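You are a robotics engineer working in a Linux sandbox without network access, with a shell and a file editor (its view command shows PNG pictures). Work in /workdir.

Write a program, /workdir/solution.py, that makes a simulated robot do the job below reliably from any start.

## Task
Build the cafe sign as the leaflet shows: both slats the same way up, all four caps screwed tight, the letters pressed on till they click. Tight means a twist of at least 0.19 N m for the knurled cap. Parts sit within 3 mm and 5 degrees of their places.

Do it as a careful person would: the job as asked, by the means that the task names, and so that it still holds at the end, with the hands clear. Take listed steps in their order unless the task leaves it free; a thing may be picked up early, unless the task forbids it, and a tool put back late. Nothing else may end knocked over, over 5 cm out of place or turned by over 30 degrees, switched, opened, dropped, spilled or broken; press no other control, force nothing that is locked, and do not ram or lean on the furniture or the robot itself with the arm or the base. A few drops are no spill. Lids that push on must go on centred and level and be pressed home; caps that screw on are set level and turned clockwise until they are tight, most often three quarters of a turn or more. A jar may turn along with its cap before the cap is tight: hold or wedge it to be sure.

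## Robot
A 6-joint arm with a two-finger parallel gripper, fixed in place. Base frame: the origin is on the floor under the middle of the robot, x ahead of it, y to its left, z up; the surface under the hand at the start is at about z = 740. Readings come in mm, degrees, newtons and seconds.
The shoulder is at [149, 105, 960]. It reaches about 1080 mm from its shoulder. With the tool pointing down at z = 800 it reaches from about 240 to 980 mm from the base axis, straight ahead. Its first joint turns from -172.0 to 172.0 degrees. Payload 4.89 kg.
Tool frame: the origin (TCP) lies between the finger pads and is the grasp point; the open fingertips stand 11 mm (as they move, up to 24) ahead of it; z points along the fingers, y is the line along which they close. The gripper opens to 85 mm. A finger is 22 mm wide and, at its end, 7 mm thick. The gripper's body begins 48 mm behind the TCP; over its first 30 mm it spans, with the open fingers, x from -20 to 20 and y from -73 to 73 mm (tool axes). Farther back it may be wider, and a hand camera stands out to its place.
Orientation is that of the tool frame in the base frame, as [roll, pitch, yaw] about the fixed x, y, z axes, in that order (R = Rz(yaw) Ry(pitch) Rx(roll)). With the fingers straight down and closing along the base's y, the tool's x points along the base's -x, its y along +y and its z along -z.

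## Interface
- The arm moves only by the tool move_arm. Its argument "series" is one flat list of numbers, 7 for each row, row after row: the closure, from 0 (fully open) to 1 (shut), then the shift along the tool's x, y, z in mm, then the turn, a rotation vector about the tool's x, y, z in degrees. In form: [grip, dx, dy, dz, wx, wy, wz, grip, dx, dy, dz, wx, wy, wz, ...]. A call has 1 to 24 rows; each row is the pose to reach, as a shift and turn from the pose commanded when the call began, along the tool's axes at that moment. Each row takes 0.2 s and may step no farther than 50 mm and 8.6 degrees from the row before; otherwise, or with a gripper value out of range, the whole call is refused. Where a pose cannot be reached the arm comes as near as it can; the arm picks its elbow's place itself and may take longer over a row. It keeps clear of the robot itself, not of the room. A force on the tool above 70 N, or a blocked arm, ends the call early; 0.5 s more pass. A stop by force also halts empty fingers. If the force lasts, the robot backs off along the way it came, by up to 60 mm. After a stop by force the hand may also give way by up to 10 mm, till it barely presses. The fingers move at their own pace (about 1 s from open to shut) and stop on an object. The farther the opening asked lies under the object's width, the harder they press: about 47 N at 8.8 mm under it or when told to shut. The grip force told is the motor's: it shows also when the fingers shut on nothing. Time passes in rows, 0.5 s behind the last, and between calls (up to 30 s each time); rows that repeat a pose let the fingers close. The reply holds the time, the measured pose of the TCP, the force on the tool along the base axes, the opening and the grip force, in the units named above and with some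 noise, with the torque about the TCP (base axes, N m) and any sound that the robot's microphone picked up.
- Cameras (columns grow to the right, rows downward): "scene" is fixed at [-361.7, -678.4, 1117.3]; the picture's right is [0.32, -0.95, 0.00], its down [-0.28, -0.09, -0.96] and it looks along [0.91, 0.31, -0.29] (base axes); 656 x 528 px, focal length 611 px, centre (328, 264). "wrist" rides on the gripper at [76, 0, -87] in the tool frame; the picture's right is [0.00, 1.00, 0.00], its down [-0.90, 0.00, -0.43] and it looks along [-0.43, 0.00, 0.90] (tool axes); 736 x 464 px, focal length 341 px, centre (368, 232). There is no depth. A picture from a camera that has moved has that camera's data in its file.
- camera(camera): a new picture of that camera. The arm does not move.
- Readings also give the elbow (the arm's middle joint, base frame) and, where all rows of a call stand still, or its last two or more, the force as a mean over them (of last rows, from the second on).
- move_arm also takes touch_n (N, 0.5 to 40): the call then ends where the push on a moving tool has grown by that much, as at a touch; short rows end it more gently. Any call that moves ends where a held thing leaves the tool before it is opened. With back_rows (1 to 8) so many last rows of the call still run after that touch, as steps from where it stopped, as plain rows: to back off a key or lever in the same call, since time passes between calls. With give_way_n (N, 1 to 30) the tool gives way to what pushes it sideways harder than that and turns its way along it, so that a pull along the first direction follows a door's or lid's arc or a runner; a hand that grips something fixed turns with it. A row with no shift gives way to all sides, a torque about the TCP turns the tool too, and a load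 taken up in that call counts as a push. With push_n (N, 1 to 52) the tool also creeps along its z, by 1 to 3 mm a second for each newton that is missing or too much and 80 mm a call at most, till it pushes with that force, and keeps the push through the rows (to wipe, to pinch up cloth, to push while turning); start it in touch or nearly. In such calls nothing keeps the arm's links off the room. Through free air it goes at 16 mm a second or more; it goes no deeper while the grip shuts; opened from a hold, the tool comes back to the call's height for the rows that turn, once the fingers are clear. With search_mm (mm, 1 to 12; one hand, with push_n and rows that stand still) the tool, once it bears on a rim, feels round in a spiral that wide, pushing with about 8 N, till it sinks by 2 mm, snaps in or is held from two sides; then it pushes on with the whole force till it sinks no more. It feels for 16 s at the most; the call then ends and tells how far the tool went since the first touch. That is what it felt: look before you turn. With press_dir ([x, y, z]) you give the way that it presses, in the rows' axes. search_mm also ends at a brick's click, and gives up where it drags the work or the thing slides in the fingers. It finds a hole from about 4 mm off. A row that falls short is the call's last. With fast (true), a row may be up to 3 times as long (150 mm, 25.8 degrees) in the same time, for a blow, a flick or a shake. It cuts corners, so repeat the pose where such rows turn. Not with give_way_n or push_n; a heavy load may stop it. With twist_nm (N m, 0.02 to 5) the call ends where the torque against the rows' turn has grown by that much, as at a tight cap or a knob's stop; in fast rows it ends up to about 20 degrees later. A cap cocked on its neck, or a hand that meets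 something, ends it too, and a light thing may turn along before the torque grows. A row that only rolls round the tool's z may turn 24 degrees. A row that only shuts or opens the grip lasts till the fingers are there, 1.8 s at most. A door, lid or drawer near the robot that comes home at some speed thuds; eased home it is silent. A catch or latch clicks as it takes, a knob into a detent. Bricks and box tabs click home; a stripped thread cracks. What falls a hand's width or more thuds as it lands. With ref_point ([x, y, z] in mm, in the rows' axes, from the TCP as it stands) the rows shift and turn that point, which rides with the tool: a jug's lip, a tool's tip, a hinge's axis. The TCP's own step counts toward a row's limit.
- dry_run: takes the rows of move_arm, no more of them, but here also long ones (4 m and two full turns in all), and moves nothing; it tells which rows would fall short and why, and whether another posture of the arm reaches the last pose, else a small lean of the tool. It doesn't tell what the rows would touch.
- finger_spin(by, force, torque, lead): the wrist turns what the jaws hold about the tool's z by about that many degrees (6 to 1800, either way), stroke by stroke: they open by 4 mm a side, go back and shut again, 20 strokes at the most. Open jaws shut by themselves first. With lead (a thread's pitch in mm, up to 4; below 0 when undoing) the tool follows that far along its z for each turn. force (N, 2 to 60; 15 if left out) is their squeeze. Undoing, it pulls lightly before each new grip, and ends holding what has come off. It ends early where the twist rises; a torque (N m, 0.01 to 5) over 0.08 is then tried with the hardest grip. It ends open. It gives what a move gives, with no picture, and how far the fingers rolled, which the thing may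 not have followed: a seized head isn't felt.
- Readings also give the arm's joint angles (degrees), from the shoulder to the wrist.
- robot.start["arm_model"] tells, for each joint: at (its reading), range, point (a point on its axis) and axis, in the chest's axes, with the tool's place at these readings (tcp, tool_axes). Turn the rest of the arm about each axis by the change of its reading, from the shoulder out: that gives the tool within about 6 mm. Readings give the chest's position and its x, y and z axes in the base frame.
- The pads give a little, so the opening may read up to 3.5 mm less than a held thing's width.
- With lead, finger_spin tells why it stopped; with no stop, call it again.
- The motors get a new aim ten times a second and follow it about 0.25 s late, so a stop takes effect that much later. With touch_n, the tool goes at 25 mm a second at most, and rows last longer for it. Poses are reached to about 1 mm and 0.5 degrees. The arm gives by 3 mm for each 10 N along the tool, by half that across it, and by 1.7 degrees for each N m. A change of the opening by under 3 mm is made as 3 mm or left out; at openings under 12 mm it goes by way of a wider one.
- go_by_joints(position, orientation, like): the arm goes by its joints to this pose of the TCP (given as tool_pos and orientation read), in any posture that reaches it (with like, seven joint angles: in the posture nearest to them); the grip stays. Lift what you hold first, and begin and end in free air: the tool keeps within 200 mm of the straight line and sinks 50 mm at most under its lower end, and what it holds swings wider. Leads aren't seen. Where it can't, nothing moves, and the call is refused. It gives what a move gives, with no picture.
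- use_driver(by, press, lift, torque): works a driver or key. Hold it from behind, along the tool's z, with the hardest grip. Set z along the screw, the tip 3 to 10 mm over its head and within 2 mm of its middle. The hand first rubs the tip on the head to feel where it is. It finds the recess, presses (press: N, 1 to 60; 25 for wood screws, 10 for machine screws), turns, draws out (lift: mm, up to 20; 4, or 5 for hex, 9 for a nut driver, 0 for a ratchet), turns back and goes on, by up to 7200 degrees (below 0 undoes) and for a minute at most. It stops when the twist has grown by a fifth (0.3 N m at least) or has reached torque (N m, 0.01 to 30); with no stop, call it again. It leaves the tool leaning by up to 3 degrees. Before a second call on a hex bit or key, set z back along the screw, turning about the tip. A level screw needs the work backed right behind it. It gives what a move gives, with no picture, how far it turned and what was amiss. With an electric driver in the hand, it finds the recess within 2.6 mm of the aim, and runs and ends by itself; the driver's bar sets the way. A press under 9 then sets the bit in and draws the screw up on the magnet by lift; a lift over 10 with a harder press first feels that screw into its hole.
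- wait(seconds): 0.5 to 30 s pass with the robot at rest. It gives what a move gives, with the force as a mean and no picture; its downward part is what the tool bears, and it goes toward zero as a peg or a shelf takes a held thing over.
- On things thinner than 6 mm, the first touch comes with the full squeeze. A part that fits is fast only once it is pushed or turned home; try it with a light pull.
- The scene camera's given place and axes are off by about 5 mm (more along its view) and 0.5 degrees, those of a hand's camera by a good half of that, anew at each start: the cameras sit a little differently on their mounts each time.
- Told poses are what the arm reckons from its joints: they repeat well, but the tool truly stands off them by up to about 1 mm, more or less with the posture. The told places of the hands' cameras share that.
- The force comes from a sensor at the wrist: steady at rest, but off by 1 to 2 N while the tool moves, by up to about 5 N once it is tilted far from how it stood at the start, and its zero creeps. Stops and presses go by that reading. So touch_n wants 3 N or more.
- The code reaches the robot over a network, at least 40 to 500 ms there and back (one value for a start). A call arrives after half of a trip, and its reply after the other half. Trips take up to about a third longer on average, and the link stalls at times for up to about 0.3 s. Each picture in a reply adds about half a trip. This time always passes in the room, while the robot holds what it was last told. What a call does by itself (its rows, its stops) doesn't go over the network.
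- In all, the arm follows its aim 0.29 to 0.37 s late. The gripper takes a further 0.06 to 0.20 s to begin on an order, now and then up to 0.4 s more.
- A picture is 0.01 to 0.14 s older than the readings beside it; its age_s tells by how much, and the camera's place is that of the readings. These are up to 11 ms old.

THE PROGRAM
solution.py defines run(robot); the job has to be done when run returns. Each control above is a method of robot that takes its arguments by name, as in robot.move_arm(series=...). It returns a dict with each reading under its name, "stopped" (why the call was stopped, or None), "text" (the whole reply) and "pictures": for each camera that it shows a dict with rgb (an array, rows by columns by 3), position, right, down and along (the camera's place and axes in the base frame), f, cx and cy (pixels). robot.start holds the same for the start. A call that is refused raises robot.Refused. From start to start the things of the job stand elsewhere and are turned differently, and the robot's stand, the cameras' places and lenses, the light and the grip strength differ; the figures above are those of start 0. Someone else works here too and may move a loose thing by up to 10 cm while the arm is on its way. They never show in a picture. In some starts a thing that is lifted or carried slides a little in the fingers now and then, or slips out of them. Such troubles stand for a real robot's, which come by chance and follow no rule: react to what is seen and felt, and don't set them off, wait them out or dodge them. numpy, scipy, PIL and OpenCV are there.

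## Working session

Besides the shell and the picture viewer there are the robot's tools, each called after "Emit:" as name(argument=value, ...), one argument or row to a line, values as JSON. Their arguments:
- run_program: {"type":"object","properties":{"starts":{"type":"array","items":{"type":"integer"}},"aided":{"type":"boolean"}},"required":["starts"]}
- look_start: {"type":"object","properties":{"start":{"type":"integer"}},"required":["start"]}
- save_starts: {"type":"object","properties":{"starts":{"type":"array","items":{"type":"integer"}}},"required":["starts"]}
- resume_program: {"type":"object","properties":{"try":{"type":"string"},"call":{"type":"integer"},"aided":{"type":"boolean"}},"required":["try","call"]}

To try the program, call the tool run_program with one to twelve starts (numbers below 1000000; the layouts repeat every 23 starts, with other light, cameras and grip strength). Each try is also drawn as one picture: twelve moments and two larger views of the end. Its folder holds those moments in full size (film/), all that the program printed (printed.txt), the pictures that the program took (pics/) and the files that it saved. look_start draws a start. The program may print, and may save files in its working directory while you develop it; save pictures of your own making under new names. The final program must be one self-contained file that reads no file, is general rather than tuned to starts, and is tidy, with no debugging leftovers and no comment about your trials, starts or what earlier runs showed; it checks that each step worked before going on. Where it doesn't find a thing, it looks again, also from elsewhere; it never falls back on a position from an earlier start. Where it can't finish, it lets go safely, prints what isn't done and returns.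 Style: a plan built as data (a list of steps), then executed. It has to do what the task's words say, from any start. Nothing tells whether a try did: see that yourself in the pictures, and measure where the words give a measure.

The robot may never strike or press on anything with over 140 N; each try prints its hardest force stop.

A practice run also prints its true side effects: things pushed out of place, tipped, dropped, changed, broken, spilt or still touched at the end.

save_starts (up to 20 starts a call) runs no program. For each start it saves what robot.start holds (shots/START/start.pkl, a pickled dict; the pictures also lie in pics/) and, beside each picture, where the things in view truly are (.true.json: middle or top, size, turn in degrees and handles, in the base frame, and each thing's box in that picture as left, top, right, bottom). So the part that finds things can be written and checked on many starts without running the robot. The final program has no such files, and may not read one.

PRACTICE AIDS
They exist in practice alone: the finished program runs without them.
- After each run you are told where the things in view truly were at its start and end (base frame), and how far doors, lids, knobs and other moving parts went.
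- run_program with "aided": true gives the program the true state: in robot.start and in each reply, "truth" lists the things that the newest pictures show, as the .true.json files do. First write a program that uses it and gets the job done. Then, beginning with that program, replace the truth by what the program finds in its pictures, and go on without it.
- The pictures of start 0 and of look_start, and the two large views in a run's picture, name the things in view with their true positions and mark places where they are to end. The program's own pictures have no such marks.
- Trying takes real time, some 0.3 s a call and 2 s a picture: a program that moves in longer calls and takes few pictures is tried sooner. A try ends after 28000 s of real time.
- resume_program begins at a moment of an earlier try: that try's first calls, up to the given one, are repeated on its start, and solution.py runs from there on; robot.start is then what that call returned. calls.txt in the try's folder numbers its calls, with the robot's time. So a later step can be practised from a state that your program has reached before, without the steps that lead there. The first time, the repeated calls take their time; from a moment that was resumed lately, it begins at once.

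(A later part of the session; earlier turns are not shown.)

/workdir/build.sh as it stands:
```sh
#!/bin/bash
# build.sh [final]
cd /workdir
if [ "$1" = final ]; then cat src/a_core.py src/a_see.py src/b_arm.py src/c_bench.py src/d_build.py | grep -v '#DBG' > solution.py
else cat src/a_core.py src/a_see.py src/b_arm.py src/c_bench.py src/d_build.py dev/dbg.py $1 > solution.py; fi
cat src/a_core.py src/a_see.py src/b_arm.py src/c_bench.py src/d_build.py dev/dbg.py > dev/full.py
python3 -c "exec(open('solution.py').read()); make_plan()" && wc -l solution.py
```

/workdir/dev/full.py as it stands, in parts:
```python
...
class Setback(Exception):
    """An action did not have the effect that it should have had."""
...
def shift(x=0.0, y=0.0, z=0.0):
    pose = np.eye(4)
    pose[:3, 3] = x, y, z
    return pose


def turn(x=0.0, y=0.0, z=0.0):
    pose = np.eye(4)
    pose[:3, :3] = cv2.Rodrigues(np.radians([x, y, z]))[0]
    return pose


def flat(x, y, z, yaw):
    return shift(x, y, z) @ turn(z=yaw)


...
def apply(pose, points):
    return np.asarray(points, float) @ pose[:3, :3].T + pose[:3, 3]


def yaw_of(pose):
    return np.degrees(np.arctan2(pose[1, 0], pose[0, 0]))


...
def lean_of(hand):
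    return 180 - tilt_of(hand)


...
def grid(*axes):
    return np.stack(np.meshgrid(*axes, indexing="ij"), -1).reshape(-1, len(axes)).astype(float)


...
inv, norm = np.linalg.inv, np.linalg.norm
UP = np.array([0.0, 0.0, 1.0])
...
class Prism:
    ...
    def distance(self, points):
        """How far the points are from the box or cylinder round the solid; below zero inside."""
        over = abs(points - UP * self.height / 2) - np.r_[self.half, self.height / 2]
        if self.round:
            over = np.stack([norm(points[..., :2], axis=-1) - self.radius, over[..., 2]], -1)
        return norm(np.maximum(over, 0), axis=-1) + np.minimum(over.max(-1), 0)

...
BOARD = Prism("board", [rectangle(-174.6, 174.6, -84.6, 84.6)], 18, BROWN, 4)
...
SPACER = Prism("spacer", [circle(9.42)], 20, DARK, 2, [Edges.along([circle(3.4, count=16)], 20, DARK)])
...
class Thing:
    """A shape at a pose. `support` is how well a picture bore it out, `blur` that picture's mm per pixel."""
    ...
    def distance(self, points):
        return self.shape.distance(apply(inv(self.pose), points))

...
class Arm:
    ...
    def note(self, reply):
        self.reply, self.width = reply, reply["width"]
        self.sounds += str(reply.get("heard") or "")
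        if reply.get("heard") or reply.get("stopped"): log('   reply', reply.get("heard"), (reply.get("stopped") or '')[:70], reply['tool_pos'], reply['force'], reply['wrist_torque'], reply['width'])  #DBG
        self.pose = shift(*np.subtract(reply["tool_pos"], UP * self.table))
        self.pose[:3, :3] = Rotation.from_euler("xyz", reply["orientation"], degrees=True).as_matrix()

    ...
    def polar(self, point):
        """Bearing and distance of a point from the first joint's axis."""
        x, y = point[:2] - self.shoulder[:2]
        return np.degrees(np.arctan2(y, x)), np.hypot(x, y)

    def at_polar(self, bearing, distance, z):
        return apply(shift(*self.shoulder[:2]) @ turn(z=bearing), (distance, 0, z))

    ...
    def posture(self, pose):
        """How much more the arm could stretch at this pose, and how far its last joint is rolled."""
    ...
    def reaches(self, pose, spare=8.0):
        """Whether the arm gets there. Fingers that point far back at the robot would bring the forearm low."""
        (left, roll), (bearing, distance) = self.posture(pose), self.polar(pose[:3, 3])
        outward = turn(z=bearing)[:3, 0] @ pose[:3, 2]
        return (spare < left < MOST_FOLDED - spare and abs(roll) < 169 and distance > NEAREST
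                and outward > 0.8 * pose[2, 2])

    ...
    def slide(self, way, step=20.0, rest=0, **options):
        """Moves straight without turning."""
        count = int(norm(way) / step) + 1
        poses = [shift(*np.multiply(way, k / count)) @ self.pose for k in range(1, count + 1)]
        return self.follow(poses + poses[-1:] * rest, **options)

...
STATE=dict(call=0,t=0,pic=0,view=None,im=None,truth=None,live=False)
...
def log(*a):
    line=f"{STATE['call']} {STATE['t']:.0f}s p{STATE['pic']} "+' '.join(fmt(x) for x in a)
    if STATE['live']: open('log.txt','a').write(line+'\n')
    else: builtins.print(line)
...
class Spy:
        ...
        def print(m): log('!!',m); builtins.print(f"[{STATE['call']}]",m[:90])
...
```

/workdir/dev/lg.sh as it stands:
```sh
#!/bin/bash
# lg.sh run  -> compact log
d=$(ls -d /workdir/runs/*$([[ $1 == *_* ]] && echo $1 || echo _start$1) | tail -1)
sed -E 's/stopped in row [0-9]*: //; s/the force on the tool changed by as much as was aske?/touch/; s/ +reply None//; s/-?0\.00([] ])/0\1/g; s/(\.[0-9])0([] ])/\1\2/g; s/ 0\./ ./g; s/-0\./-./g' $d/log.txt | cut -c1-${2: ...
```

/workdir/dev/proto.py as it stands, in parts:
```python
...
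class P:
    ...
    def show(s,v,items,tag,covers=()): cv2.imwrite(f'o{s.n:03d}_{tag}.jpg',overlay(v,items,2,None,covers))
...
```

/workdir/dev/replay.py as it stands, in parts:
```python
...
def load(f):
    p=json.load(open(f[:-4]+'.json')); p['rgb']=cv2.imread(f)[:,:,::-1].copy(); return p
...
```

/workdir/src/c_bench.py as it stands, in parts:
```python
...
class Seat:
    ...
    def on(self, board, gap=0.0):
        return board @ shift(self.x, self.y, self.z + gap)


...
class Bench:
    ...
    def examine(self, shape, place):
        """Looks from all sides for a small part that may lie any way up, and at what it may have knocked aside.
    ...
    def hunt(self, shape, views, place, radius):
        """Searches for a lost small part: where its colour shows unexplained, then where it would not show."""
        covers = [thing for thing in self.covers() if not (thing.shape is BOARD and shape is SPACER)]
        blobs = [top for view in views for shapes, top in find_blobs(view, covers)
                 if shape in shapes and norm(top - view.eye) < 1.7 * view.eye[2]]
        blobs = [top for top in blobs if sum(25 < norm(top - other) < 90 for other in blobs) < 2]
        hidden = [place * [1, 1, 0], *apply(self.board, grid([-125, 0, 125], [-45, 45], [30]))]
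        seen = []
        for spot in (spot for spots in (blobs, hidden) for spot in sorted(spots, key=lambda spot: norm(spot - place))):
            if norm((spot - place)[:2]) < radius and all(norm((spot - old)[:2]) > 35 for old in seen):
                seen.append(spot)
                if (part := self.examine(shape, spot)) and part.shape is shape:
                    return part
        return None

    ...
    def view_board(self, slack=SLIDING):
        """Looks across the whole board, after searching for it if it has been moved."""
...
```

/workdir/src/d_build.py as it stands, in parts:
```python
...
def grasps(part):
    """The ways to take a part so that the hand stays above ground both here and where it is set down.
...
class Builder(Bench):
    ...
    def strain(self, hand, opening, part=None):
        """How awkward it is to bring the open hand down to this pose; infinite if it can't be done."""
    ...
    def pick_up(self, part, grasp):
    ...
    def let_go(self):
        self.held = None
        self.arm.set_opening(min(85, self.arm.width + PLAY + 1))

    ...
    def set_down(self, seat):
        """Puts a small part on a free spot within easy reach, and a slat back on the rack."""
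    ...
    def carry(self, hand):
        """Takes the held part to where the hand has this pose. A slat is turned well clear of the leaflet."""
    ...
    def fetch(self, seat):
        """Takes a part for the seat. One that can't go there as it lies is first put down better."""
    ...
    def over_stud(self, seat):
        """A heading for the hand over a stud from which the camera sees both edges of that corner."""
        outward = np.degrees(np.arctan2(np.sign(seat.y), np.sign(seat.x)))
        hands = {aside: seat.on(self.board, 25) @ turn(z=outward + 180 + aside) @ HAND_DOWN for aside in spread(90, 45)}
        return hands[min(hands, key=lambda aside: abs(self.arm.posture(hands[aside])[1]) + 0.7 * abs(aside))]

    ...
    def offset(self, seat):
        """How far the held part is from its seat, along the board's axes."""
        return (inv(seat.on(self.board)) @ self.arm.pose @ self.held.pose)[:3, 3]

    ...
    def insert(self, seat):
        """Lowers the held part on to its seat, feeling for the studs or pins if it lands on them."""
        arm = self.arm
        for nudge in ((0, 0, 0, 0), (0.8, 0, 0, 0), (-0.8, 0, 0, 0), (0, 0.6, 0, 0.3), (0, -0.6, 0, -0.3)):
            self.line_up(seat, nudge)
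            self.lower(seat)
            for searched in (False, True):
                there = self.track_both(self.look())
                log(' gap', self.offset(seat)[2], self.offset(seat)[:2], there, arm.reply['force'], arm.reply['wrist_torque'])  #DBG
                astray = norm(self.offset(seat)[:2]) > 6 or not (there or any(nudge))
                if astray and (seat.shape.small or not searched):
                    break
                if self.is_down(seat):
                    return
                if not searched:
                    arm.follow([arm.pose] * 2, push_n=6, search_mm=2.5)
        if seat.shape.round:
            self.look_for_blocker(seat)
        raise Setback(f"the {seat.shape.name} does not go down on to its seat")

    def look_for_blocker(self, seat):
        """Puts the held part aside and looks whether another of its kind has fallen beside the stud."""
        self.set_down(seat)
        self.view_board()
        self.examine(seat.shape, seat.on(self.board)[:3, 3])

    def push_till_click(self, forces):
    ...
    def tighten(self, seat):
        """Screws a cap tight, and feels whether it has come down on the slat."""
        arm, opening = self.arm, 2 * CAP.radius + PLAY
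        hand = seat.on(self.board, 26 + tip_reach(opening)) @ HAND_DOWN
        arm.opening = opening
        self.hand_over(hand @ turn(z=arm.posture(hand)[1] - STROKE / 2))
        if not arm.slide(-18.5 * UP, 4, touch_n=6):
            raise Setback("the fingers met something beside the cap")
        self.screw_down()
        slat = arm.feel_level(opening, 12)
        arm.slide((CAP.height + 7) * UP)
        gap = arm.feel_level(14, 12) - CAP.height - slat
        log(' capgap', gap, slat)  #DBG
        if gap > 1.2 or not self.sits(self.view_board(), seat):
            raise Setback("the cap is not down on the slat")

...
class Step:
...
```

Emit:
run_program(
  starts=[371,375,358,366],
  aided=true,
)

```text
start 371: the program ran to its end; ended at 2158 s after 967 calls; force stops 0; side effects: none; picture: runs/056_start371/film.png
truly, at the start (base frame, mm): sign backboard middle [639.0, 97.0, 766.0], turned -95.0 degrees; sign spacer middle [812.0, -53.0, 750.0], turned -131.0 degrees; sign spacer middle [498.0, -82.0, 750.0], turned -5.0 degrees; sign spacer middle [543.0, -260.0, 750.0], turned 168.0 degrees; sign spacer middle [713.0, -209.0, 750.0], turned -73.0 degrees; teal arrow slat middle [700.0, 444.0, 758.0], turned 2.0 degrees; white letter slat middle [707.0, 361.0, 761.0], turned 4.0 degrees; knurled cap middle [518.0, -392.0, 748.0], turned 133.0 degrees; knurled cap middle [428.0, -125.0, 748.0], turned -53.0 degrees; knurled cap middle [936.0, -135.0, 748.0], turned 90.0 degrees; knurled cap middle [568.0, -319.0, 748.0], turned -130.0 degrees; raised f letter middle [627.0, -397.0, 747.0], turned -176.0 degrees; raised e letter middle [780.0, 78.0, 747.0], turned 54.0 degrees; raised c letter middle [855.0, 42.0, 747.0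], turned -153.0 degrees; raised a letter middle [819.0, -249.0, 747.0], turned 93.0 degrees
truly, at the end (base frame, mm): sign backboard middle [638.0, 95.0, 766.0], turned -96.0 degrees; sign spacer middle [584.0, -36.0, 768.0], turned -89.0 degrees; sign spacer middle [692.0, 225.0, 768.0], turned -27.0 degrees; sign spacer middle [664.0, -44.0, 768.0], turned -117.0 degrees; sign spacer middle [612.0, 233.0, 768.0], turned -48.0 degrees; teal arrow slat middle [598.0, 99.0, 780.0], turned -96.0 degrees; white letter slat middle [677.0, 90.0, 783.0], turned -96.0 degrees; knurled cap middle [664.0, -44.0, 791.0], turned -144.0 degrees; knurled cap middle [584.0, -36.0, 791.0], turned -105.0 degrees; knurled cap middle [612.0, 233.0, 791.0], turned 27.0 degrees; knurled cap middle [691.0, 225.0, 791.0], turned 131.0 degrees; raised f letter middle [627.0, -397.0, 747.0], turned -176.0 degrees; raised e letter middle [780.0, 78.0, 747.0], turned 54.0 degrees; raised c letter middle [855.0, 42.0, 747.0], turned -153.0 degrees; raised a letter middle [819.0, -249.0, 747.0], turned 93.0 degrees
[444] Setback: the cap does not go down on to its seat
[783] Setback: the cap does not go down on to its seat
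[967] The sign is built.

start 375: the program ran to its end; ended at 2439 s after 1326 calls; force stops 1, the hardest at 72 N; side effects: none; picture: runs/056_start375/film.png
truly, at the start (base frame, mm): sign backboard middle [417.0, 565.0, 766.0], turned 6.0 degrees; sign spacer middle [756.0, 322.0, 750.0], turned -166.0 degrees; sign spacer middle [944.0, 592.0, 750.0], turned -49.0 degrees; sign spacer middle [499.0, 296.0, 750.0], turned 172.0 degrees; sign spacer middle [524.0, 347.0, 750.0], turned 148.0 degrees; teal arrow slat middle [274.0, 920.0, 758.0], turned 44.0 degrees; white letter slat middle [332.0, 833.0, 761.0], turned 42.0 degrees; knurled cap middle [608.0, 377.0, 748.0], turned 156.0 degrees; knurled cap middle [704.0, 449.0, 748.0], turned -6.0 degrees; knurled cap middle [699.0, 534.0, 748.0], turned 155.0 degrees; knurled cap middle [833.0, 600.0, 748.0], turned -171.0 degrees; raised f letter middle [650.0, 298.0, 747.0], turned 58.0 degrees; raised e letter middle [800.0, 477.0, 747.0], turned 124.0 degrees; raised c letter middle [626.0, 701.0, 747.0], turned 161.0 degrees; raised a letter middle [760.0, 423.0, 747.0], turned -120.0 degrees
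truly, at the end (base frame, mm): sign backboard middle [413.0, 558.0, 766.0], turned 5.0 degrees; sign spacer middle [282.0, 506.0, 768.0], turned -134.0 degrees; sign spacer middle [551.0, 530.0, 768.0], turned -22.0 degrees; teal arrow slat middle [417.0, 518.0, 780.0], turned 5.0 degrees; white letter slat middle [409.0, 598.0, 783.0], turned 5.0 degrees; knurled cap middle [544.0, 610.0, 791.0], turned 70.0 degrees; knurled cap middle [551.0, 530.0, 791.0], turned 121.0 degrees; knurled cap middle [275.0, 585.0, 791.0], turned 164.0 degrees; knurled cap middle [282.0, 506.0, 791.0], turned -159.0 degrees; raised f letter middle [650.0, 298.0, 747.0], turned 58.0 degrees; raised e letter middle [800.0, 477.0, 747.0], turned 124.0 degrees; raised c letter middle [626.0, 701.0, 747.0], turned 161.0 degrees; raised a letter middle [760.0, 423.0, 747.0], turned -120.0 degrees
[208] Setback: the spacer does not go down on to its seat
[658] Setback: the cap does not go down on to its seat
[1210] Setback: the fingers met something beside the cap
[1326] The sign is built.

start 358: the program ran to its end; ended at 998 s after 576 calls; force stops 0; side effects: none; picture: runs/056_start358/film.png
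truly, at the start (base frame, mm): sign backboard middle [410.0, 512.0, 766.0], turned -93.0 degrees; sign spacer middle [653.0, 306.0, 750.0], turned 160.0 degrees; sign spacer middle [685.0, 357.0, 750.0], turned 10.0 degrees; sign spacer middle [504.0, 244.0, 750.0], turned 142.0 degrees; sign spacer middle [643.0, 407.0, 750.0], turned 144.0 degrees; teal arrow slat middle [340.0, 897.0, 758.0], turned 45.0 degrees; white letter slat middle [371.0, 821.0, 761.0], turned 47.0 degrees; knurled cap middle [688.0, 461.0, 748.0], turned -147.0 degrees; knurled cap middle [920.0, 199.0, 748.0], turned 106.0 degrees; knurled cap middle [573.0, 742.0, 748.0], turned -105.0 degrees; knurled cap middle [848.0, 335.0, 748.0], turned 72.0 degrees; raised f letter middle [796.0, 238.0, 747.0], turned -55.0 degrees; raised e letter middle [693.0, 588.0, 747.0], turned 39.0 degrees; raised c letter middle [647.0, 679.0, 747.0], turned 139.0 degrees; raised a letter middle [947.0, 542.0, 747.0], turned 12.0 degrees
truly, at the end (base frame, mm): sign backboard middle [411.0, 511.0, 766.0], turned -93.0 degrees; sign spacer middle [458.0, 644.0, 768.0], turned -65.0 degrees; sign spacer middle [365.0, 379.0, 768.0], turned 30.0 degrees; sign spacer middle [378.0, 649.0, 768.0], turned 110.0 degrees; teal arrow slat middle [451.0, 509.0, 780.0], turned 87.0 degrees; white letter slat middle [371.0, 514.0, 783.0], turned 87.0 degrees; knurled cap middle [688.0, 461.0, 748.0], turned -147.0 degrees; knurled cap middle [365.0, 379.0, 795.0], turned 148.0 degrees; knurled cap middle [365.0, 416.0, 791.0], turned -113.0 degrees; knurled cap middle [848.0, 335.0, 748.0], turned 72.0 degrees; raised f letter middle [796.0, 238.0, 747.0], turned -55.0 degrees; raised e letter middle [693.0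, 588.0, 747.0], turned 39.0 degrees; raised c letter middle [647.0, 679.0, 747.0], turned 139.0 degrees; raised a letter middle [947.0, 542.0, 747.0], turned 12.0 degrees
[184] Setback: the spacer does not go down on to its seat
[470] Setback: the fingers met something beside the cap
[486] Setback: the fingers met something beside the cap
[502] Setback: the fingers met something beside the cap
[516] Setback: the fingers met something beside the cap
[524] Setback: the fingers met something beside the cap
[540] Setback: the fingers met something beside the cap
[556] Setback: the fingers met something beside the cap
[572] Setback: the fingers met something beside the cap
[576] Not done: screw the upper left cap tight; set a cap on the upper right stud; screw the upp

start 366: the program ran to its end; ended at 2156 s after 1052 calls; force stops 0; side effects: none; picture: runs/056_start366/film.png
truly, at the start (base frame, mm): sign backboard middle [565.0, 470.0, 766.0], turned -143.0 degrees; sign spacer middle [817.0, 309.0, 750.0], turned 32.0 degrees; sign spacer middle [703.0, 40.0, 750.0], turned -116.0 degrees; sign spacer middle [593.0, 289.0, 750.0], turned -10.0 degrees; sign spacer middle [721.0, 315.0, 750.0], turned 136.0 degrees; teal arrow slat middle [359.0, 771.0, 758.0], turned 43.0 degrees; white letter slat middle [417.0, 714.0, 761.0], turned 45.0 degrees; knurled cap middle [930.0, 159.0, 748.0], turned 142.0 degrees; knurled cap middle [438.0, 284.0, 748.0], turned -77.0 degrees; knurled cap middle [751.0, 218.0, 748.0], turned 110.0 degrees; knurled cap middle [606.0, 61.0, 748.0], turned 45.0 degrees; raised f letter middle [883.0, 127.0, 747.0], turned -114.0 degrees; raised e letter middle [604.0, 198.0, 747.0], turned 18.0 degrees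; raised c letter middle [1028.0, 380.0, 747.0], turned -159.0 degrees; raised a letter middle [842.0, 178.0, 747.0], turned -35.0 degrees
truly, at the end (base frame, mm): sign backboard middle [521.0, 454.0, 766.0], turned -144.0 degrees; sign spacer middle [607.0, 565.0, 768.0], turned -12.0 degrees; sign spacer middle [435.0, 342.0, 768.0], turned 20.0 degrees; sign spacer middle [653.0, 500.0, 768.0], turned -166.0 degrees; teal arrow slat middle [544.0, 421.0, 780.0], turned 36.0 degrees; white letter slat middle [499.0, 486.0, 783.0], turned 36.0 degrees; knurled cap middle [388.0, 406.0, 791.0], turned 162.0 degrees; knurled cap middle [654.0, 501.0, 791.0], turned 124.0 degrees; knurled cap middle [435.0, 342.0, 791.0], turned 146.0 degrees; knurled cap middle [607.0, 565.0, 791.0], turned 38.0 degrees; raised f letter middle [883.0, 127.0, 747.0], turned -114.0 degrees; raised e letter middle [604.0, 198.0, 747.0], turned 18.0 degrees; raised c letter middle [1028.0, 380.0, 747.0], turned -159.0 degrees; raised a letter middle [842.0, 178.0, 747.0], turned -35.0 degrees
[188] Setback: the spacer does not go down on to its seat
[483] Setback: the fingers did not get the cap
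[498] Setback: the board has been moved
[508] Setback: the fingers met something beside the cap
[520] Setback: the fingers met something beside the cap
[536] Setback: the fingers met something beside the cap
[552] Setback: the fingers met something beside the cap
[951] Setback: the fingers did not get the cap
[1052] The sign is built.
```

```bash
cd /workdir && ./build.sh final; for s in 371 375 358 366; do echo == $s; dev/lg.sh 056_start$s 150 | grep -E "PLANTED|examine|!!" | head -40; done
```

```text
1878 solution.py
== 371
88 167s p24 PLANTED spacer
227 457s p55  examine spacer [657.79 -3.72 15.0] [[650.87 -9.22 26.73] [1.0 0 0] .92]
343 675s p74 PLANTED cap
444 914s p96  examine cap [689.8 225.31 43.0] [[685.65 201.79 51.16] [-.03 -.02 1.0] .94]
444 914s p96 !! Setback: the cap does not go down on to its seat
462 953s p101  examine cap [685.65 201.79 51.16] [[686.12 202.05 51.33] [0.01 -.01 1.0] .94]
490 1015s p107  examine cap [796.42 -44.96 8.0] [[797.16 -44.77 8.65] [0 -.03 1.0] .89]
566 1203s p119  examine cap [816.53 214.7 8.0] [[816.2 214.71 8.35] [-.01 -.04 1.0] .91]
651 1407s p130  examine cap [427.42 -124.29 8.0] [[427.7 -124.64 8.26] [0 -.02 1.0] .88]
666 1440s p132 PLANTED cap
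681 1464s p137  examine cap [935.88 -134.95 8.0] [[935.48 -134.4 8.14] [0 0 1.0] .94]
783 1702s p158  examine cap [611.2 233.05 43.0] [[611.7 214.34 51.69] [0 -.01 1.0] .96]
783 1702s p158 !! Setback: the cap does not go down on to its seat
801 1740s p163  examine cap [611.7 214.34 51.69] [[611.76 214.24 51.72] [0 -.02 1.0] .96]
827 1797s p169  examine cap [477.26 114.42 8.0] [[479.59 112.12 8.65] [-.01 -.03 1.0] .94]
906 2001s p180  examine cap [816.96 214.62 8.0] [[816.66 213.81 8.22] [-.04 -.02 1.0] .9]
967 2157s p187 !! The sign is built.
== 375
94 146s p24 PLANTED spacer
208 313s p46  examine spacer [547.89 612.17 18.0] [[532.31 610.9 28.38] [0 0 1.0] 1.0]
208 313s p46 !! Setback: the spacer does not go down on to its seat
227 345s p51  examine spacer [532.31 610.9 28.38] [[532.21 610.89 28.41] [0 0 1.0] 1.0]
255 398s p57  examine spacer [516.79 400.96 10] [[516.21 401.43 10.46] [0 0 -1.0] 1.0]
290 458s p66  examine spacer [456.58 720.84 10] [[456.02 720.16 10.52] [0 0 -1.0] 1.0]
345 550s p82  examine spacer [505.71 661.41 15.0] None
358 576s p86  examine spacer [601.23 542.86 15.0] None
371 600s p90  examine spacer [187.48 369.41 15.0] None
384 627s p94  examine spacer [645.23 304.86 15.0] None
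397 650s p98  examine spacer [80.41 442.4 15.0] None
410 676s p102  examine spacer [152.41 812.4 15.0] None
423 695s p106  examine spacer [931.7 592.34 15.0] [[943.46 593.16 10.73] [0 0 -1.0] 1.0]
450 744s p112  examine spacer [756.24 321.63 10] [[756.89 322.46 10.52] [0 0 -1.0] 1.0]
552 895s p129 PLANTED cap
658 1102s p151  examine cap [278.52 590.46 43.0] [[296.96 594.72 51.73] [0.02 -.02 1.0] .96]
658 1102s p151 !! Setback: the cap does not go down on to its seat
676 1135s p156  examine cap [296.96 594.72 51.73] [[296.96 594.44 51.75] [0.02 -.04 1.0] .93]
704 1189s p162  examine cap [699.3 534.97 8.0] [[699.38 534.3 8.69] [0.02 -.05 1.0] .93]
782 1358s p173  examine cap [356.16 401.84 8.0] [[355.11 401.39 8.8] [0.01 .01 1.0] .9]
862 1530s p184  examine cap [396.82 721.61 8.0] [[399.41 721.3 9.12] [0 -.01 1.0] .97]
878 1559s p186 PLANTED cap
893 1578s p191  examine cap [833.43 601.36 8.0] [[832.55 600.9 8.67] [0.01 0 1.0] .99]
924 1631s p197  examine cap [695.59 521.44 8.0] [[695.6 520.94 8.67] [0.03 -.02 1.0] .92]
1101 1967s p229  examine cap [-75.82 608.87 15.0] None
1115 1998s p233  examine cap [730.15 -93.38 15.0] None
1128 2022s p237  examine cap [412.42 558.46 0] None
1141 2049s p241  examine cap [416.52 513.64 30] None
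1154 2075s p245  examine cap [408.32 603.27 30] None
1167 2101s p249  examine cap [532.8 614.65 30] None
1180 2127s p253  examine cap [283.84 591.88 30] None
1193 2154s p257  examine cap [541.0 525.03 30] None
1206 2179s p261  examine cap [292.04 502.26 30] [[310.48 475.37 30.29] [1.0 0 .02] .75]
1210 2194s p261 !! Setback: the fingers met something beside the cap
1230 2228s p266  examine cap [310.48 475.37 30.29] [[311.23 475.27 30.38] [1.0 0 -.01] .75]
1258 2288s p272  examine cap [373.02 398.44 8.0] [[373.05 398.18 8.93] [0.02 -.04 1.0] .91]
1326 2439s p279 !! The sign is built.
== 358
93 159s p25 PLANTED spacer
184 323s p47  examine spacer [376.89 647.78 18.0] [[379.65 636.42 28.19] [0 .01 -1.0] 1.0]
184 323s p47 !! Setback: the spacer does not go down on to its seat
203 360s p52  examine spacer [379.65 636.42 28.19] [[379.64 636.4 27.97] [0 0 -1.0] 1.0]
229 413s p58  examine spacer [570.58 610.92 10] [[570.76 610.16 9.94] [0 0 -1.0] 1.0]
267 479s p67  examine spacer [251.23 631.14 10] [[251.51 629.94 10.08] [0 0 -1.0] 1.0]
301 540s p76  examine spacer [652.97 306.36 10] [[652.94 306.37 9.91] [0 0 -1.0] 1.0]
397 707s p93 PLANTED cap
470 846s p105 !! Setback: the fingers met something beside the cap
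486 868s p106 !! Setback: the fingers met something beside the cap
502 890s p107 !! Setback: the fingers met something beside the cap
516 910s p108 !! Setback: the fingers met something beside the cap
524 921s p109 !! Setback: the fingers met something beside the cap
540 943s p110 !! Setback: the fingers met something beside the cap
556 966s p111 !! Setback: the fingers met something beside the cap
572 988s p112 !! Setback: the fingers met something beside the cap
576 998s p112 !! Not done: screw the upper left cap tight; set a cap on the upper right stud; screw the upper right cap tight; plant; set a cap on the
== 366
94 170s p25 PLANTED spacer
188 354s p47  examine spacer [645.67 584.07 18.0] [[631.33 576.45 28.65] [0 0 -1.0] .99]
188 354s p47 !! Setback: the spacer does not go down on to its seat
207 391s p52  examine spacer [631.33 576.45 28.65] [[631.34 576.59 28.47] [0 0 -1.0] .99]
233 447s p58  examine spacer [743.24 409.96 10] [[743.75 410.62 10.52] [0 0 -1.0] 1.0]
275 520s p67  examine spacer [543.8 649.18 10] [[544.38 650.62 10.48] [0 0 -1.0] 1.0]
311 586s p76  examine spacer [725.48 318.82 10] [[721.04 315.77 10.38] [0 0 1.0] .98]
411 761s p93 PLANTED cap
483 908s p106 !! Setback: the fingers did not get the cap
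498 933s p110 !! Setback: the board has been moved
508 949s p111 !! Setback: the fingers met something beside the cap
520 966s p112 !! Setback: the fingers met something beside the cap
536 989s p113 !! Setback: the fingers met something beside the cap
552 1012s p114 !! Setback: the fingers met something beside the cap
677 1298s p126 PLANTED cap
712 1368s p137  examine cap [447.17 35.5 15.0] None
725 1396s p141  examine cap [-24.45 507.73 15.0] None
739 1431s p145  examine cap [753.17 -278.5 15.0] None
752 1460s p149  examine cap [524.1 457.52 0] None
765 1490s p153  examine cap [551.16 421.56 30] None
778 1519s p157  examine cap [497.05 493.48 30] None
791 1549s p161  examine cap [451.27 346.41 30] [[454.01 356.41 51.68] [0 -.02 1.0] .96]
912 1828s p183  examine cap [394.03 477.41 15.0] [[394.9 458.68 30.49] [1.0 0 .02] .67]
941 1895s p189  examine cap [343.82 517.35 8.0] [[343.93 517.29 8.74] [-.01 -.01 1.0] .96]
951 1914s p190 !! Setback: the fingers did not get the cap
970 1951s p195  examine cap [343.93 517.29 8.0] None
985 1982s p200  examine cap [263.07 514.86 15.0] [[263.14 515.26 8.59] [-.03 -.01 1.0] .93]
1052 2156s p208 !! The sign is built.
```

```bash
cd /workdir; dev/lg.sh 056_start375 200 | grep -n "reply" | grep -v -E "touch|twist|torque" | cut -c1-190 | head -20; echo; grep -n -i -E "70 N|above|limit" runs/056_start375/log.txt | cut -c1-220 | head
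```

```text
364:621 1020s p141    reply None stopped in row 3: the force on the tool passed its limit at 72 N (the  [281.20 595.20 823.30] [-1.60 -1.10 6.60] [0.00 -0.16 -0.06] 24.00
```

```bash
cd /workdir && dev/lg.sh 056_start375 170 | awk '$1>=560 && $1<=640' | grep -v -E "spin|way" | cut -c1-150; sed -n 612,624p runs/056_start375/calls.txt | tr '\n' ';'; python3 dev/show.py 4 0.6 056_start375:139:600:368:300 056_start375:140:600:368:300 056_start375:141:600:368:300 056_start375:142:600:368:300
```

```text
565 912s p131  gripped 0 24.8 45.2 [-.16 .7 0] 1.0 [140.87 4.9]
567 915s p131  weight cap .6 [0.08 -.05 -.02]
570 920s p132  held [-.02 -.02 .17 0 0 0] 1.0 [0.01 -.02 .59 .42 -.93 0] 1.00
570 920s p132  board [0.25 .15 -.06] .99
576 928s p132  lined [0.49 .02 13.67 -.12 -.99 .19] [293.99 -7.66]
577 929s p132 touch [278.5 589.3 822.7] [-.5 -.7 .6] [0.13 -.09 .02] 24.80
579 930s p133  held [-.03 .03 .68 0 0 0] .71 [0.02 -.02 1.85 2.33 -6.09 0] 1.00
579 930s p133  board [-.03 .05 -.09] .98
579 930s p133  gap 15.52 [-.75 -1.4] True [0.6 -.5 1.6] [0.08 -.11 .02]
582 948s p134  held [0.19 .06 -.22 0 0 0] 1.0 [0.23 .06 -.05 .15 -.52 0] 1.00
582 948s p134  board [0.08 -.02 .05] .99
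582 948s p134  gap 15.72 [-2.82 -.44] True [0.2 -3.1 7.8] [0.04 -.17 -.02]
585 951s p135  held [-.02 -.01 .05 0 0 0] 1.0 [-.01 0 .15 .2 -.25 0] 1.00
585 951s p135  board [-.35 -.05 -.01] .99
592 959s p135  lined [1.85 .15 16.09 -.18 -1.53 .2] [265.6 -7.16]
593 961s p135 touch [282.1 593.6 823.4] [-1.0 -1.1 2.7] [0.2 -.03 .01] 24.30
595 962s p136  held [0.02 0 -.01 0 0 0] .98 [0.05 -.01 .13 .05 -.5 0] 1.00
595 962s p136  board [0.45 .13 -.14] .98
595 962s p136  gap 16.57 [2.19 1.13] True [-1.1 -1.2 3.1] [0.22 -.08 .02]
598 980s p137  held [0.03 0 -.05 0 0 0] 1.0 [0.06 -.02 .06 .02 -.4 0] 1.00
598 980s p137  board [0.03 -.13 .11] .99
598 980s p137  gap 16.51 [0.47 -.52] True [1.1 -1.0 7.0] [0.08 -.27 0]
601 983s p138  held [-.04 0 .08 0 0 0] 1.0 [-.03 0 .18 .17 -.27 0] 1.00
601 983s p138  board [-.13 .25 0] .99
606 989s p138  lined [0.26 .62 16.22 -.13 -1.04 -.1] [264.42 -7.41]
607 990s p138 touch [280.9 594.1 823.6] [-2.8 -1.6 6.1] [0.12 -.19 -.02] 24.30
609 991s p139  held [0.01 -.01 -.01 0 0 0] 1.0 [0.03 -.01 .1 .09 -.35 0] 1.00
609 991s p139  board [0.16 -.08 -.09] .98
609 991s p139  gap 16.8 [0.78 1.74] True [-2.7 -2.2 6.2] [0.2 -.22 -.01]
612 1010s p140  held [0.02 -.01 -.02 0 0 0] 1.0 [0.04 -.01 .11 .14 -.36 0] 1.00
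612 1010s p140  board [0.07 .23 .1] .98
612 1010s p140  gap 16.57 [-.63 -.2] True [1.7 0 4.8] [0.04 -.19 .01]
615 1013s p141  held [0.02 -.1 2.74 0 0 0] 1.0 [-.01 0 2.89 .83 -.05 0] 1.00
615 1013s p141  board [-.06 -.26 -.05] .98
620 1019s p141  lined [1.07 1.05 18.2 -.24 -2.03 .2] [266.38 -7.5]
621 1020s p141 the force on the tool passed its limit at 72 N (the  [281.2 595.2 823.3] [-1.6 -1.1 6.6] [0 -.16 -.06] 24.00
623 1021s p142  held [0.05 -.03 -.05 0 0 0] 1.0 [0.07 0 .16 .5 -.44 0] 1.00
623 1021s p142  board [0.33 .19 -.11] .98
623 1021s p142  gap 19.14 [1.13 2.51] True [-2.2 -1.0 7.6] [-.04 -.09 -.02]
626 1039s p143  held [0.02 -.01 -.02 0 0 0] 1.0 [0.05 .01 .23 .37 -.66 0] 1.00
626 1039s p143  board [-.01 -.13 -.03] .97
626 1039s p143  gap 19.34 [-.16 3.83] True [-1.4 -2.4 6.5] [0.02 -.13 -.04]
629 1042s p144  held [-.03 -.01 .06 0 0 0] 1.0 [0 .01 .29 .44 -.54 0] 1.00
629 1042s p144  board [-.09 .13 .06] .99
634 1049s p144  lined [1.27 -.13 18.07 -.27 -2.61 -.6] [268.66 -8.43]
635 1050s p144 touch [281.4 594.2 823.5] [-3.1 -2.3 9.1] [0.08 -.2 0] 24.00
637 1051s p145  held [-.24 -.05 .35 0 0 0] .98 [0.09 0 .2 .22 -.79 0] 1.00
637 1051s p145  board [0.47 -.17 0] .98
637 1051s p145  gap 19.71 [0.83 1.64] True [-2.5 -2.0 8.0] [0.09 -.15 -.03]
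640 1069s p146  held [0.09 -.08 3.42 0 0 0] 1.0 [-.25 .05 3.95 1.39 .21 0] 1.00
640 1069s p146  board [-.45 .21 .01] .98
640 1069s p146  gap 22.94 [-1.89 1.61] True [0.2 -3.0 5.3] [0.04 -.15 -.04]
612 1009.5 s camera;613 1011.5 s move_arm;614 1012.6 s wait;615 1012.6 s camera;616 1014.1 s move_arm;617 1015.4 s move_arm;618 1016.6 s move_arm;619 1017.8 s move_arm;620 1019.1 s move_arm;621 1020.1 s move_arm;622 1021.1 s wait;623 1021.2 s camera;624 1038.2 s move_arm;
```

View /workdir/dev/a.jpg

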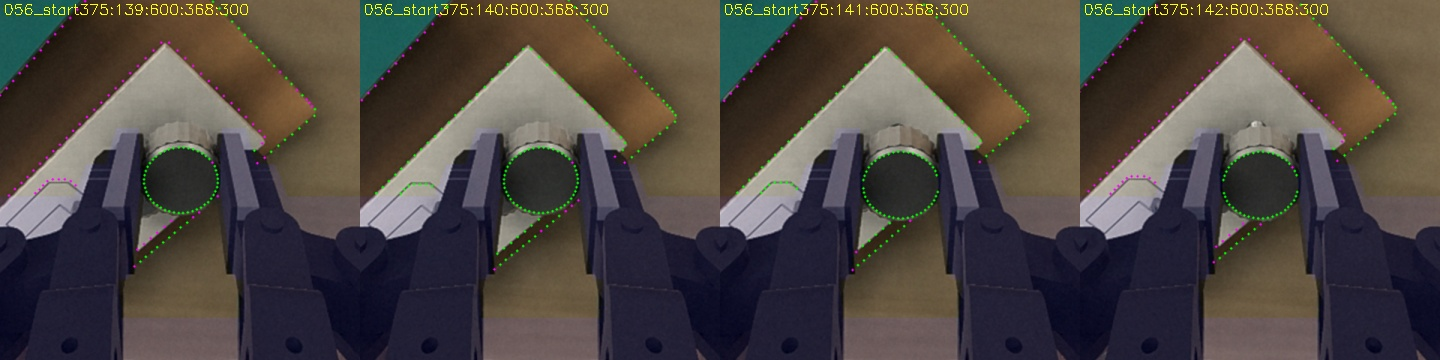

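```bash
cd /workdir && python3 - <<'E'
def sub(p,old,new):
    s=open(p).read(); assert s.count(old)==1,(p,old); open(p,'w').write(s.replace(old,new))
sub('src/c_bench.py',"""        hidden = [place * [1, 1, 0], *apply(self.board, grid([-125, 0, 125], [-45, 45], [30]))]
""","""        hidden = [place * [1, 1, 0], *apply(self.board, grid([-125, 0, 125], [-45, 45], [30]))]
        if Thing(BOARD, self.board).distance(hidden[0]) < 5:
            blobs.append(hidden.pop(0))
""")
sub('src/c_bench.py','''        """Searches for a lost small part: where its colour shows unexplained, then where it would not show."""
''','''        """Searches for a lost small part: where its colour shows unexplained, then where it would not show.

        A part that was lost over the board is sought there first, since it may lie in the way of the next one.
        """
''')
sub('src/d_build.py','''        if seat.shape.round:
            self.look_for_blocker(seat)
        raise Setback(f"the {seat.shape.name} does not go down on to its seat")

    def look_for_blocker(self, seat):
        """Puts the held part aside and looks whether another of its kind has fallen beside the stud."""
        self.set_down(seat)
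        self.view_board()
        self.examine(seat.shape, seat.on(self.board)[:3, 3])
''','''            if seat.shape.round and not astray and abs(self.offset(seat)[2] - seat.perch) > 4:
                self.set_down(seat)
                self.clear_stud(seat)
                break
        raise Setback(f"the {seat.shape.name} does not go down on to its seat")

    def clear_stud(self, seat):
        """Looks whether a part of the seat's kind has fallen beside its stud, and puts that on the table."""
        self.view_board()
        if self.examine(seat.shape, seat.on(self.board)[:3, 3]):
            self.fetch(seat)
            self.set_down(seat)
''')
sub('src/d_build.py','''        if not arm.slide(-18.5 * UP, 4, touch_n=6):
            raise Setback("the fingers met something beside the cap")
''','''        if not arm.slide(-18.5 * UP, 4, touch_n=6):
            self.clear_stud(seat)
            raise Setback("the fingers met something beside the cap")
''')
sub('src/d_build.py','''        """Lowers the held part on to its seat, feeling for the studs or pins if it lands on them."""
''','''        """Lowers the held part on to its seat, feeling for the studs or pins if it lands on them.

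        A round part that stops well above or below the stud's tip has met something else.
        """
''')
E
cat > dev/block.py <<'E'


def plant(builder, seat, aside):
    builder.fetch(seat)
    arm = builder.arm
    spin = turn(z=yaw_of(inv(builder.board) @ builder.over_stud(seat) @ builder.held.pose))
    builder.carry(seat.on(builder.board, 40) @ shift(-np.sign(seat.x) * aside) @ spin @ inv(builder.held.pose))
    arm.slide(-43 * UP, 2, touch_n=4)
    builder.let_go()
    builder.view_board()
    log('PLANTED', seat.shape.name)
def plant_far(builder, seat, bearing):
    arm = builder.arm
    builder.seat = seat
    part = builder.examine(SPACER, max((t for t in builder.loose if t.shape is SPACER and arm.polar(t.place)[1] < 1000), key=lambda t: arm.polar(t.place)[1]).middle)
    G = [g for g in grasps(part) if g.up @ part.pose[2, :3] > 0.9 and lean_of(part.pose @ g.hand) > 58 and builder.strain(part.pose @ g.hand, g.opening, part) < 400]
    grasp = max(G, key=lambda g: abs(arm.posture(part.pose @ g.hand)[1]))
    builder.pick_up(part, grasp)
    C = [(d, flat(*arm.at_polar(bearing, d, 0), yaw) @ grasp.hand) for d in range(1060, 1100) for yaw in range(0, 360, 2)]
    d, hand = max((c for c in C if arm.reaches(c[1], 1)), key=lambda c: c[0])
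    builder.carry(shift(z=16) @ hand)
    arm.slide(-17 * UP, 2, touch_n=4)
    builder.let_go()
    builder.view_board()
    builder.tumbled.add(SPACER)
    log('PLANTED far', d)
_plan = make_plan
def make_plan():
    plan, far = [], STATE.get('far')
    for step in _plan():
        if far:
            if step.goal == 'put a spacer on the upper left stud': plan.append(Step('plant', plant_far, (step.arguments[0], far)))
            if 'slat' in step.goal: break
        else:
            if step.goal == 'put a spacer on the upper right stud': plan.append(Step('plant', plant, (step.arguments[0], 14.5)))
            if step.goal == 'set a cap on the upper left stud': plan.append(Step('plant', plant, (step.arguments[0], 18)))
            if step.goal == 'set a cap on the lower left stud': break
        plan.append(step)
    return plan
_run = run
def run(robot):
    STATE['far'] = 38.0 if norm(np.subtract(robot.start['tool_pos'], FAR_START)) < 3 else None
    _run(robot)
E
python3 - <<'E'
import pickle
p=pickle.load(open('/workdir/shots/7/start.pkl','rb'))['tool_pos']
print([pickle.load(open(f'/workdir/shots/{k}/start.pkl','rb'))['tool_pos'] for k in (7,3,13,21,0,23,46)])
open('/workdir/dev/block.py','a').write(f'FAR_START = {list(p)}\n')
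E
./build.sh dev/block.py
```

```text
[[535.0, 280.0, 1013.3], [622.7, 165.8, 1057.4], [556.6, 65.1, 1045.7], [297.6, 490.9, 1030.2], [528.8, -223.5, 1059.8], [193.6, -590.4, 1045.1], [212.9, -601.4, 1057.6]]
2011 solution.py
```

```bash
cd /workdir && sed -i "/^_run = run/,\$d" dev/block.py && (cat dev/block.py; echo "STATE['far'] = 38.0") > dev/far.py && ./build.sh dev/far.py
```

```text
2007 solution.py
```

Emit:
run_program(
  starts=[375,352,329],
  aided=true,
)

```text
start 375: the program crashed; ended at 102 s after 64 calls; force stops 0; side effects: none; picture: runs/057_start375/film.png
truly, at the start (base frame, mm): sign backboard middle [417.0, 565.0, 766.0], turned 6.0 degrees; sign spacer middle [756.0, 322.0, 750.0], turned -166.0 degrees; sign spacer middle [944.0, 592.0, 750.0], turned -49.0 degrees; sign spacer middle [499.0, 296.0, 750.0], turned 172.0 degrees; sign spacer middle [524.0, 347.0, 750.0], turned 148.0 degrees; teal arrow slat middle [274.0, 920.0, 758.0], turned 44.0 degrees; white letter slat middle [332.0, 833.0, 761.0], turned 42.0 degrees; knurled cap middle [608.0, 377.0, 748.0], turned 156.0 degrees; knurled cap middle [704.0, 449.0, 748.0], turned -6.0 degrees; knurled cap middle [699.0, 534.0, 748.0], turned 155.0 degrees; knurled cap middle [833.0, 600.0, 748.0], turned -171.0 degrees; raised f letter middle [650.0, 298.0, 747.0], turned 58.0 degrees; raised e letter middle [800.0, 477.0, 747.0], turned 124.0 degrees; raised c letter middle [626.0, 701.0, 747.0], turned 161.0 degrees; raised a letter middle [760.0, 423.0, 747.0], turned -120.0 degrees
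truly, at the end (base frame, mm): sign backboard middle [417.0, 565.0, 766.0], turned 6.0 degrees; sign spacer middle [756.0, 322.0, 750.0], turned -166.0 degrees; sign spacer middle [944.0, 592.0, 750.0], turned -49.0 degrees; sign spacer middle [499.0, 296.0, 750.0], turned 172.0 degrees; sign spacer middle [524.0, 347.0, 750.0], turned 148.0 degrees; teal arrow slat middle [274.0, 920.0, 758.0], turned 44.0 degrees; white letter slat middle [332.0, 833.0, 761.0], turned 42.0 degrees; knurled cap middle [608.0, 377.0, 748.0], turned 156.0 degrees; knurled cap middle [704.0, 449.0, 748.0], turned -6.0 degrees; knurled cap middle [699.0, 534.0, 748.0], turned 155.0 degrees; knurled cap middle [833.0, 600.0, 748.0], turned -171.0 degrees; raised f letter middle [650.0, 298.0, 747.0], turned 58.0 degrees; raised e letter middle [800.0, 477.0, 747.0], turned 124.0 degrees; raised c letter middle [626.0, 701.0, 747.0], turned 161.0 degrees; raised a letter middle [760.0, 423.0, 747.0], turned -120.0 degrees
Traceback (most recent call last):
  File "solution.py", line 1919, in run
    while plan and carry_out(builder, plan[0]):
                   ~~~~~~~~~^^^^^^^^^^^^^^^^^^
  File "solution.py", line 1910, in carry_out
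    if attempt(builder, step.action, *step.arguments):
       ~~~~~~~^^^^^^^^^^^^^^^^^^^^^^^^^^^^^^^^^^^^^^^
  File "solution.py", line 1900, in attempt
    action(builder, *arguments)
    ~~~~~~^^^^^^^^^^^^^^^^^^^^^
  File "solution.py", line 1983, in plant_far
    G = [g for g in grasps(part) if g.up @ part.pose[2, :3] > 0.9 and lean_of(part.pose @ g.hand) > 58 and builder.strain(part.pose @ g.hand, g.opening, part) < 400]
                    ~~~~~~^^^^^^
  File "solution.py", line 1338, in grasps
    shape, top = part.shape, part.pose[2, :3]
                 ^^^^^^^^^^
AttributeError: 'NoneType' object has no attribute 'shape'

start 352: the program crashed; ended at 120 s after 66 calls; force stops 0; side effects: none; picture: runs/057_start352/film.png
truly, at the start (base frame, mm): sign backboard middle [417.0, 565.0, 766.0], turned 6.0 degrees; sign spacer middle [756.0, 321.0, 750.0], turned -166.0 degrees; sign spacer middle [944.0, 592.0, 750.0], turned -49.0 degrees; sign spacer middle [499.0, 296.0, 750.0], turned 172.0 degrees; sign spacer middle [524.0, 347.0, 750.0], turned 148.0 degrees; teal arrow slat middle [274.0, 920.0, 758.0], turned 44.0 degrees; white letter slat middle [332.0, 832.0, 761.0], turned 42.0 degrees; knurled cap middle [609.0, 377.0, 748.0], turned 156.0 degrees; knurled cap middle [704.0, 448.0, 748.0], turned -6.0 degrees; knurled cap middle [699.0, 534.0, 748.0], turned 155.0 degrees; knurled cap middle [833.0, 600.0, 748.0], turned -171.0 degrees; raised f letter middle [650.0, 298.0, 747.0], turned 58.0 degrees; raised e letter middle [801.0, 477.0, 747.0], turned 124.0 degrees; raised c letter middle [627.0, 701.0, 747.0], turned 161.0 degrees; raised a letter middle [760.0, 423.0, 747.0], turned -120.0 degrees
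truly, at the end (base frame, mm): sign backboard middle [417.0, 565.0, 766.0], turned 6.0 degrees; sign spacer middle [756.0, 321.0, 750.0], turned -166.0 degrees; sign spacer middle [944.0, 592.0, 750.0], turned -49.0 degrees; sign spacer middle [499.0, 296.0, 750.0], turned 172.0 degrees; sign spacer middle [524.0, 347.0, 750.0], turned 148.0 degrees; teal arrow slat middle [274.0, 920.0, 758.0], turned 44.0 degrees; white letter slat middle [332.0, 832.0, 761.0], turned 42.0 degrees; knurled cap middle [609.0, 377.0, 748.0], turned 156.0 degrees; knurled cap middle [704.0, 448.0, 748.0], turned -6.0 degrees; knurled cap middle [699.0, 534.0, 748.0], turned 155.0 degrees; knurled cap middle [833.0, 600.0, 748.0], turned -171.0 degrees; raised f letter middle [650.0, 298.0, 747.0], turned 58.0 degrees; raised e letter middle [801.0, 477.0, 747.0], turned 124.0 degrees; raised c letter middle [627.0, 701.0, 747.0], turned 161.0 degrees; raised a letter middle [760.0, 423.0, 747.0], turned -120.0 degrees
Traceback (most recent call last):
  File "solution.py", line 1919, in run
    while plan and carry_out(builder, plan[0]):
                   ~~~~~~~~~^^^^^^^^^^^^^^^^^^
  File "solution.py", line 1910, in carry_out
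    if attempt(builder, step.action, *step.arguments):
       ~~~~~~~^^^^^^^^^^^^^^^^^^^^^^^^^^^^^^^^^^^^^^^
  File "solution.py", line 1900, in attempt
    action(builder, *arguments)
    ~~~~~~^^^^^^^^^^^^^^^^^^^^^
  File "solution.py", line 1983, in plant_far
    G = [g for g in grasps(part) if g.up @ part.pose[2, :3] > 0.9 and lean_of(part.pose @ g.hand) > 58 and builder.strain(part.pose @ g.hand, g.opening, part) < 400]
                    ~~~~~~^^^^^^
  File "solution.py", line 1338, in grasps
    shape, top = part.shape, part.pose[2, :3]
                 ^^^^^^^^^^
AttributeError: 'NoneType' object has no attribute 'shape'

start 329: the program crashed; ended at 110 s after 66 calls; force stops 0; side effects: none; picture: runs/057_start329/film.png
truly, at the start (base frame, mm): sign backboard middle [417.0, 565.0, 766.0], turned 6.0 degrees; sign spacer middle [756.0, 321.0, 750.0], turned -166.0 degrees; sign spacer middle [944.0, 592.0, 750.0], turned -49.0 degrees; sign spacer middle [499.0, 296.0, 750.0], turned 172.0 degrees; sign spacer middle [524.0, 347.0, 750.0], turned 148.0 degrees; teal arrow slat middle [274.0, 920.0, 758.0], turned 44.0 degrees; white letter slat middle [332.0, 832.0, 761.0], turned 42.0 degrees; knurled cap middle [609.0, 377.0, 748.0], turned 156.0 degrees; knurled cap middle [704.0, 448.0, 748.0], turned -6.0 degrees; knurled cap middle [699.0, 534.0, 748.0], turned 155.0 degrees; knurled cap middle [833.0, 600.0, 748.0], turned -171.0 degrees; raised f letter middle [650.0, 298.0, 747.0], turned 58.0 degrees; raised e letter middle [801.0, 477.0, 747.0], turned 124.0 degrees; raised c letter middle [627.0, 701.0, 747.0], turned 161.0 degrees; raised a letter middle [760.0, 423.0, 747.0], turned -120.0 degrees
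truly, at the end (base frame, mm): sign backboard middle [417.0, 565.0, 766.0], turned 6.0 degrees; sign spacer middle [756.0, 321.0, 750.0], turned -166.0 degrees; sign spacer middle [944.0, 592.0, 750.0], turned -49.0 degrees; sign spacer middle [499.0, 296.0, 750.0], turned 172.0 degrees; sign spacer middle [524.0, 347.0, 750.0], turned 148.0 degrees; teal arrow slat middle [274.0, 920.0, 758.0], turned 44.0 degrees; white letter slat middle [332.0, 832.0, 761.0], turned 42.0 degrees; knurled cap middle [609.0, 377.0, 748.0], turned 156.0 degrees; knurled cap middle [704.0, 448.0, 748.0], turned -6.0 degrees; knurled cap middle [699.0, 534.0, 748.0], turned 155.0 degrees; knurled cap middle [833.0, 600.0, 748.0], turned -171.0 degrees; raised f letter middle [650.0, 298.0, 747.0], turned 58.0 degrees; raised e letter middle [801.0, 477.0, 747.0], turned 124.0 degrees; raised c letter middle [627.0, 701.0, 747.0], turned 161.0 degrees; raised a letter middle [760.0, 423.0, 747.0], turned -120.0 degrees
Traceback (most recent call last):
  File "solution.py", line 1919, in run
    while plan and carry_out(builder, plan[0]):
                   ~~~~~~~~~^^^^^^^^^^^^^^^^^^
  File "solution.py", line 1910, in carry_out
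    if attempt(builder, step.action, *step.arguments):
       ~~~~~~~^^^^^^^^^^^^^^^^^^^^^^^^^^^^^^^^^^^^^^^
  File "solution.py", line 1900, in attempt
    action(builder, *arguments)
    ~~~~~~^^^^^^^^^^^^^^^^^^^^^
  File "solution.py", line 1983, in plant_far
    G = [g for g in grasps(part) if g.up @ part.pose[2, :3] > 0.9 and lean_of(part.pose @ g.hand) > 58 and builder.strain(part.pose @ g.hand, g.opening, part) < 400]
                    ~~~~~~^^^^^^
  File "solution.py", line 1338, in grasps
    shape, top = part.shape, part.pose[2, :3]
                 ^^^^^^^^^^
AttributeError: 'NoneType' object has no attribute 'shape'
```

```bash
cd /workdir && ./build.sh final; for s in 375 352 329; do echo == $s; dev/lg.sh 057_start$s 130 | grep -E "PLANTED|examine.*\]\]|examine.*\[\[|!!|gripped|short" | head -24; done
```

```text
1890 solution.py
== 375
7 10s p2    short [-58.2 409.7 306.3] [-135.27 405.37 305.0] [369.44 17.83] [87.8 -10.4 0 113.7 103.4 90 -17.8]
== 352
== 329
```

```bash
cd /workdir && python3 - <<'E'
p='dev/block.py'; s=open(p).read()
old=s[s.index("    part = builder.examine(SPACER, max("):s.index("    G = [g for g")]
s=s.replace(old,"""    part = max((t for t in builder.loose if t.shape is SPACER and arm.polar(t.place)[1] < 1000), key=lambda t: arm.polar(t.place)[1])
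    builder.loose.remove(part)
    part = builder.examine(SPACER, part.middle)
    if part is None: raise Setback('helper: gone')
""")
open(p,'w').write(s)
E
(cat dev/block.py; echo "STATE['far'] = 38.0") > dev/far.py && ./build.sh dev/far.py
```

```text
2010 solution.py
```

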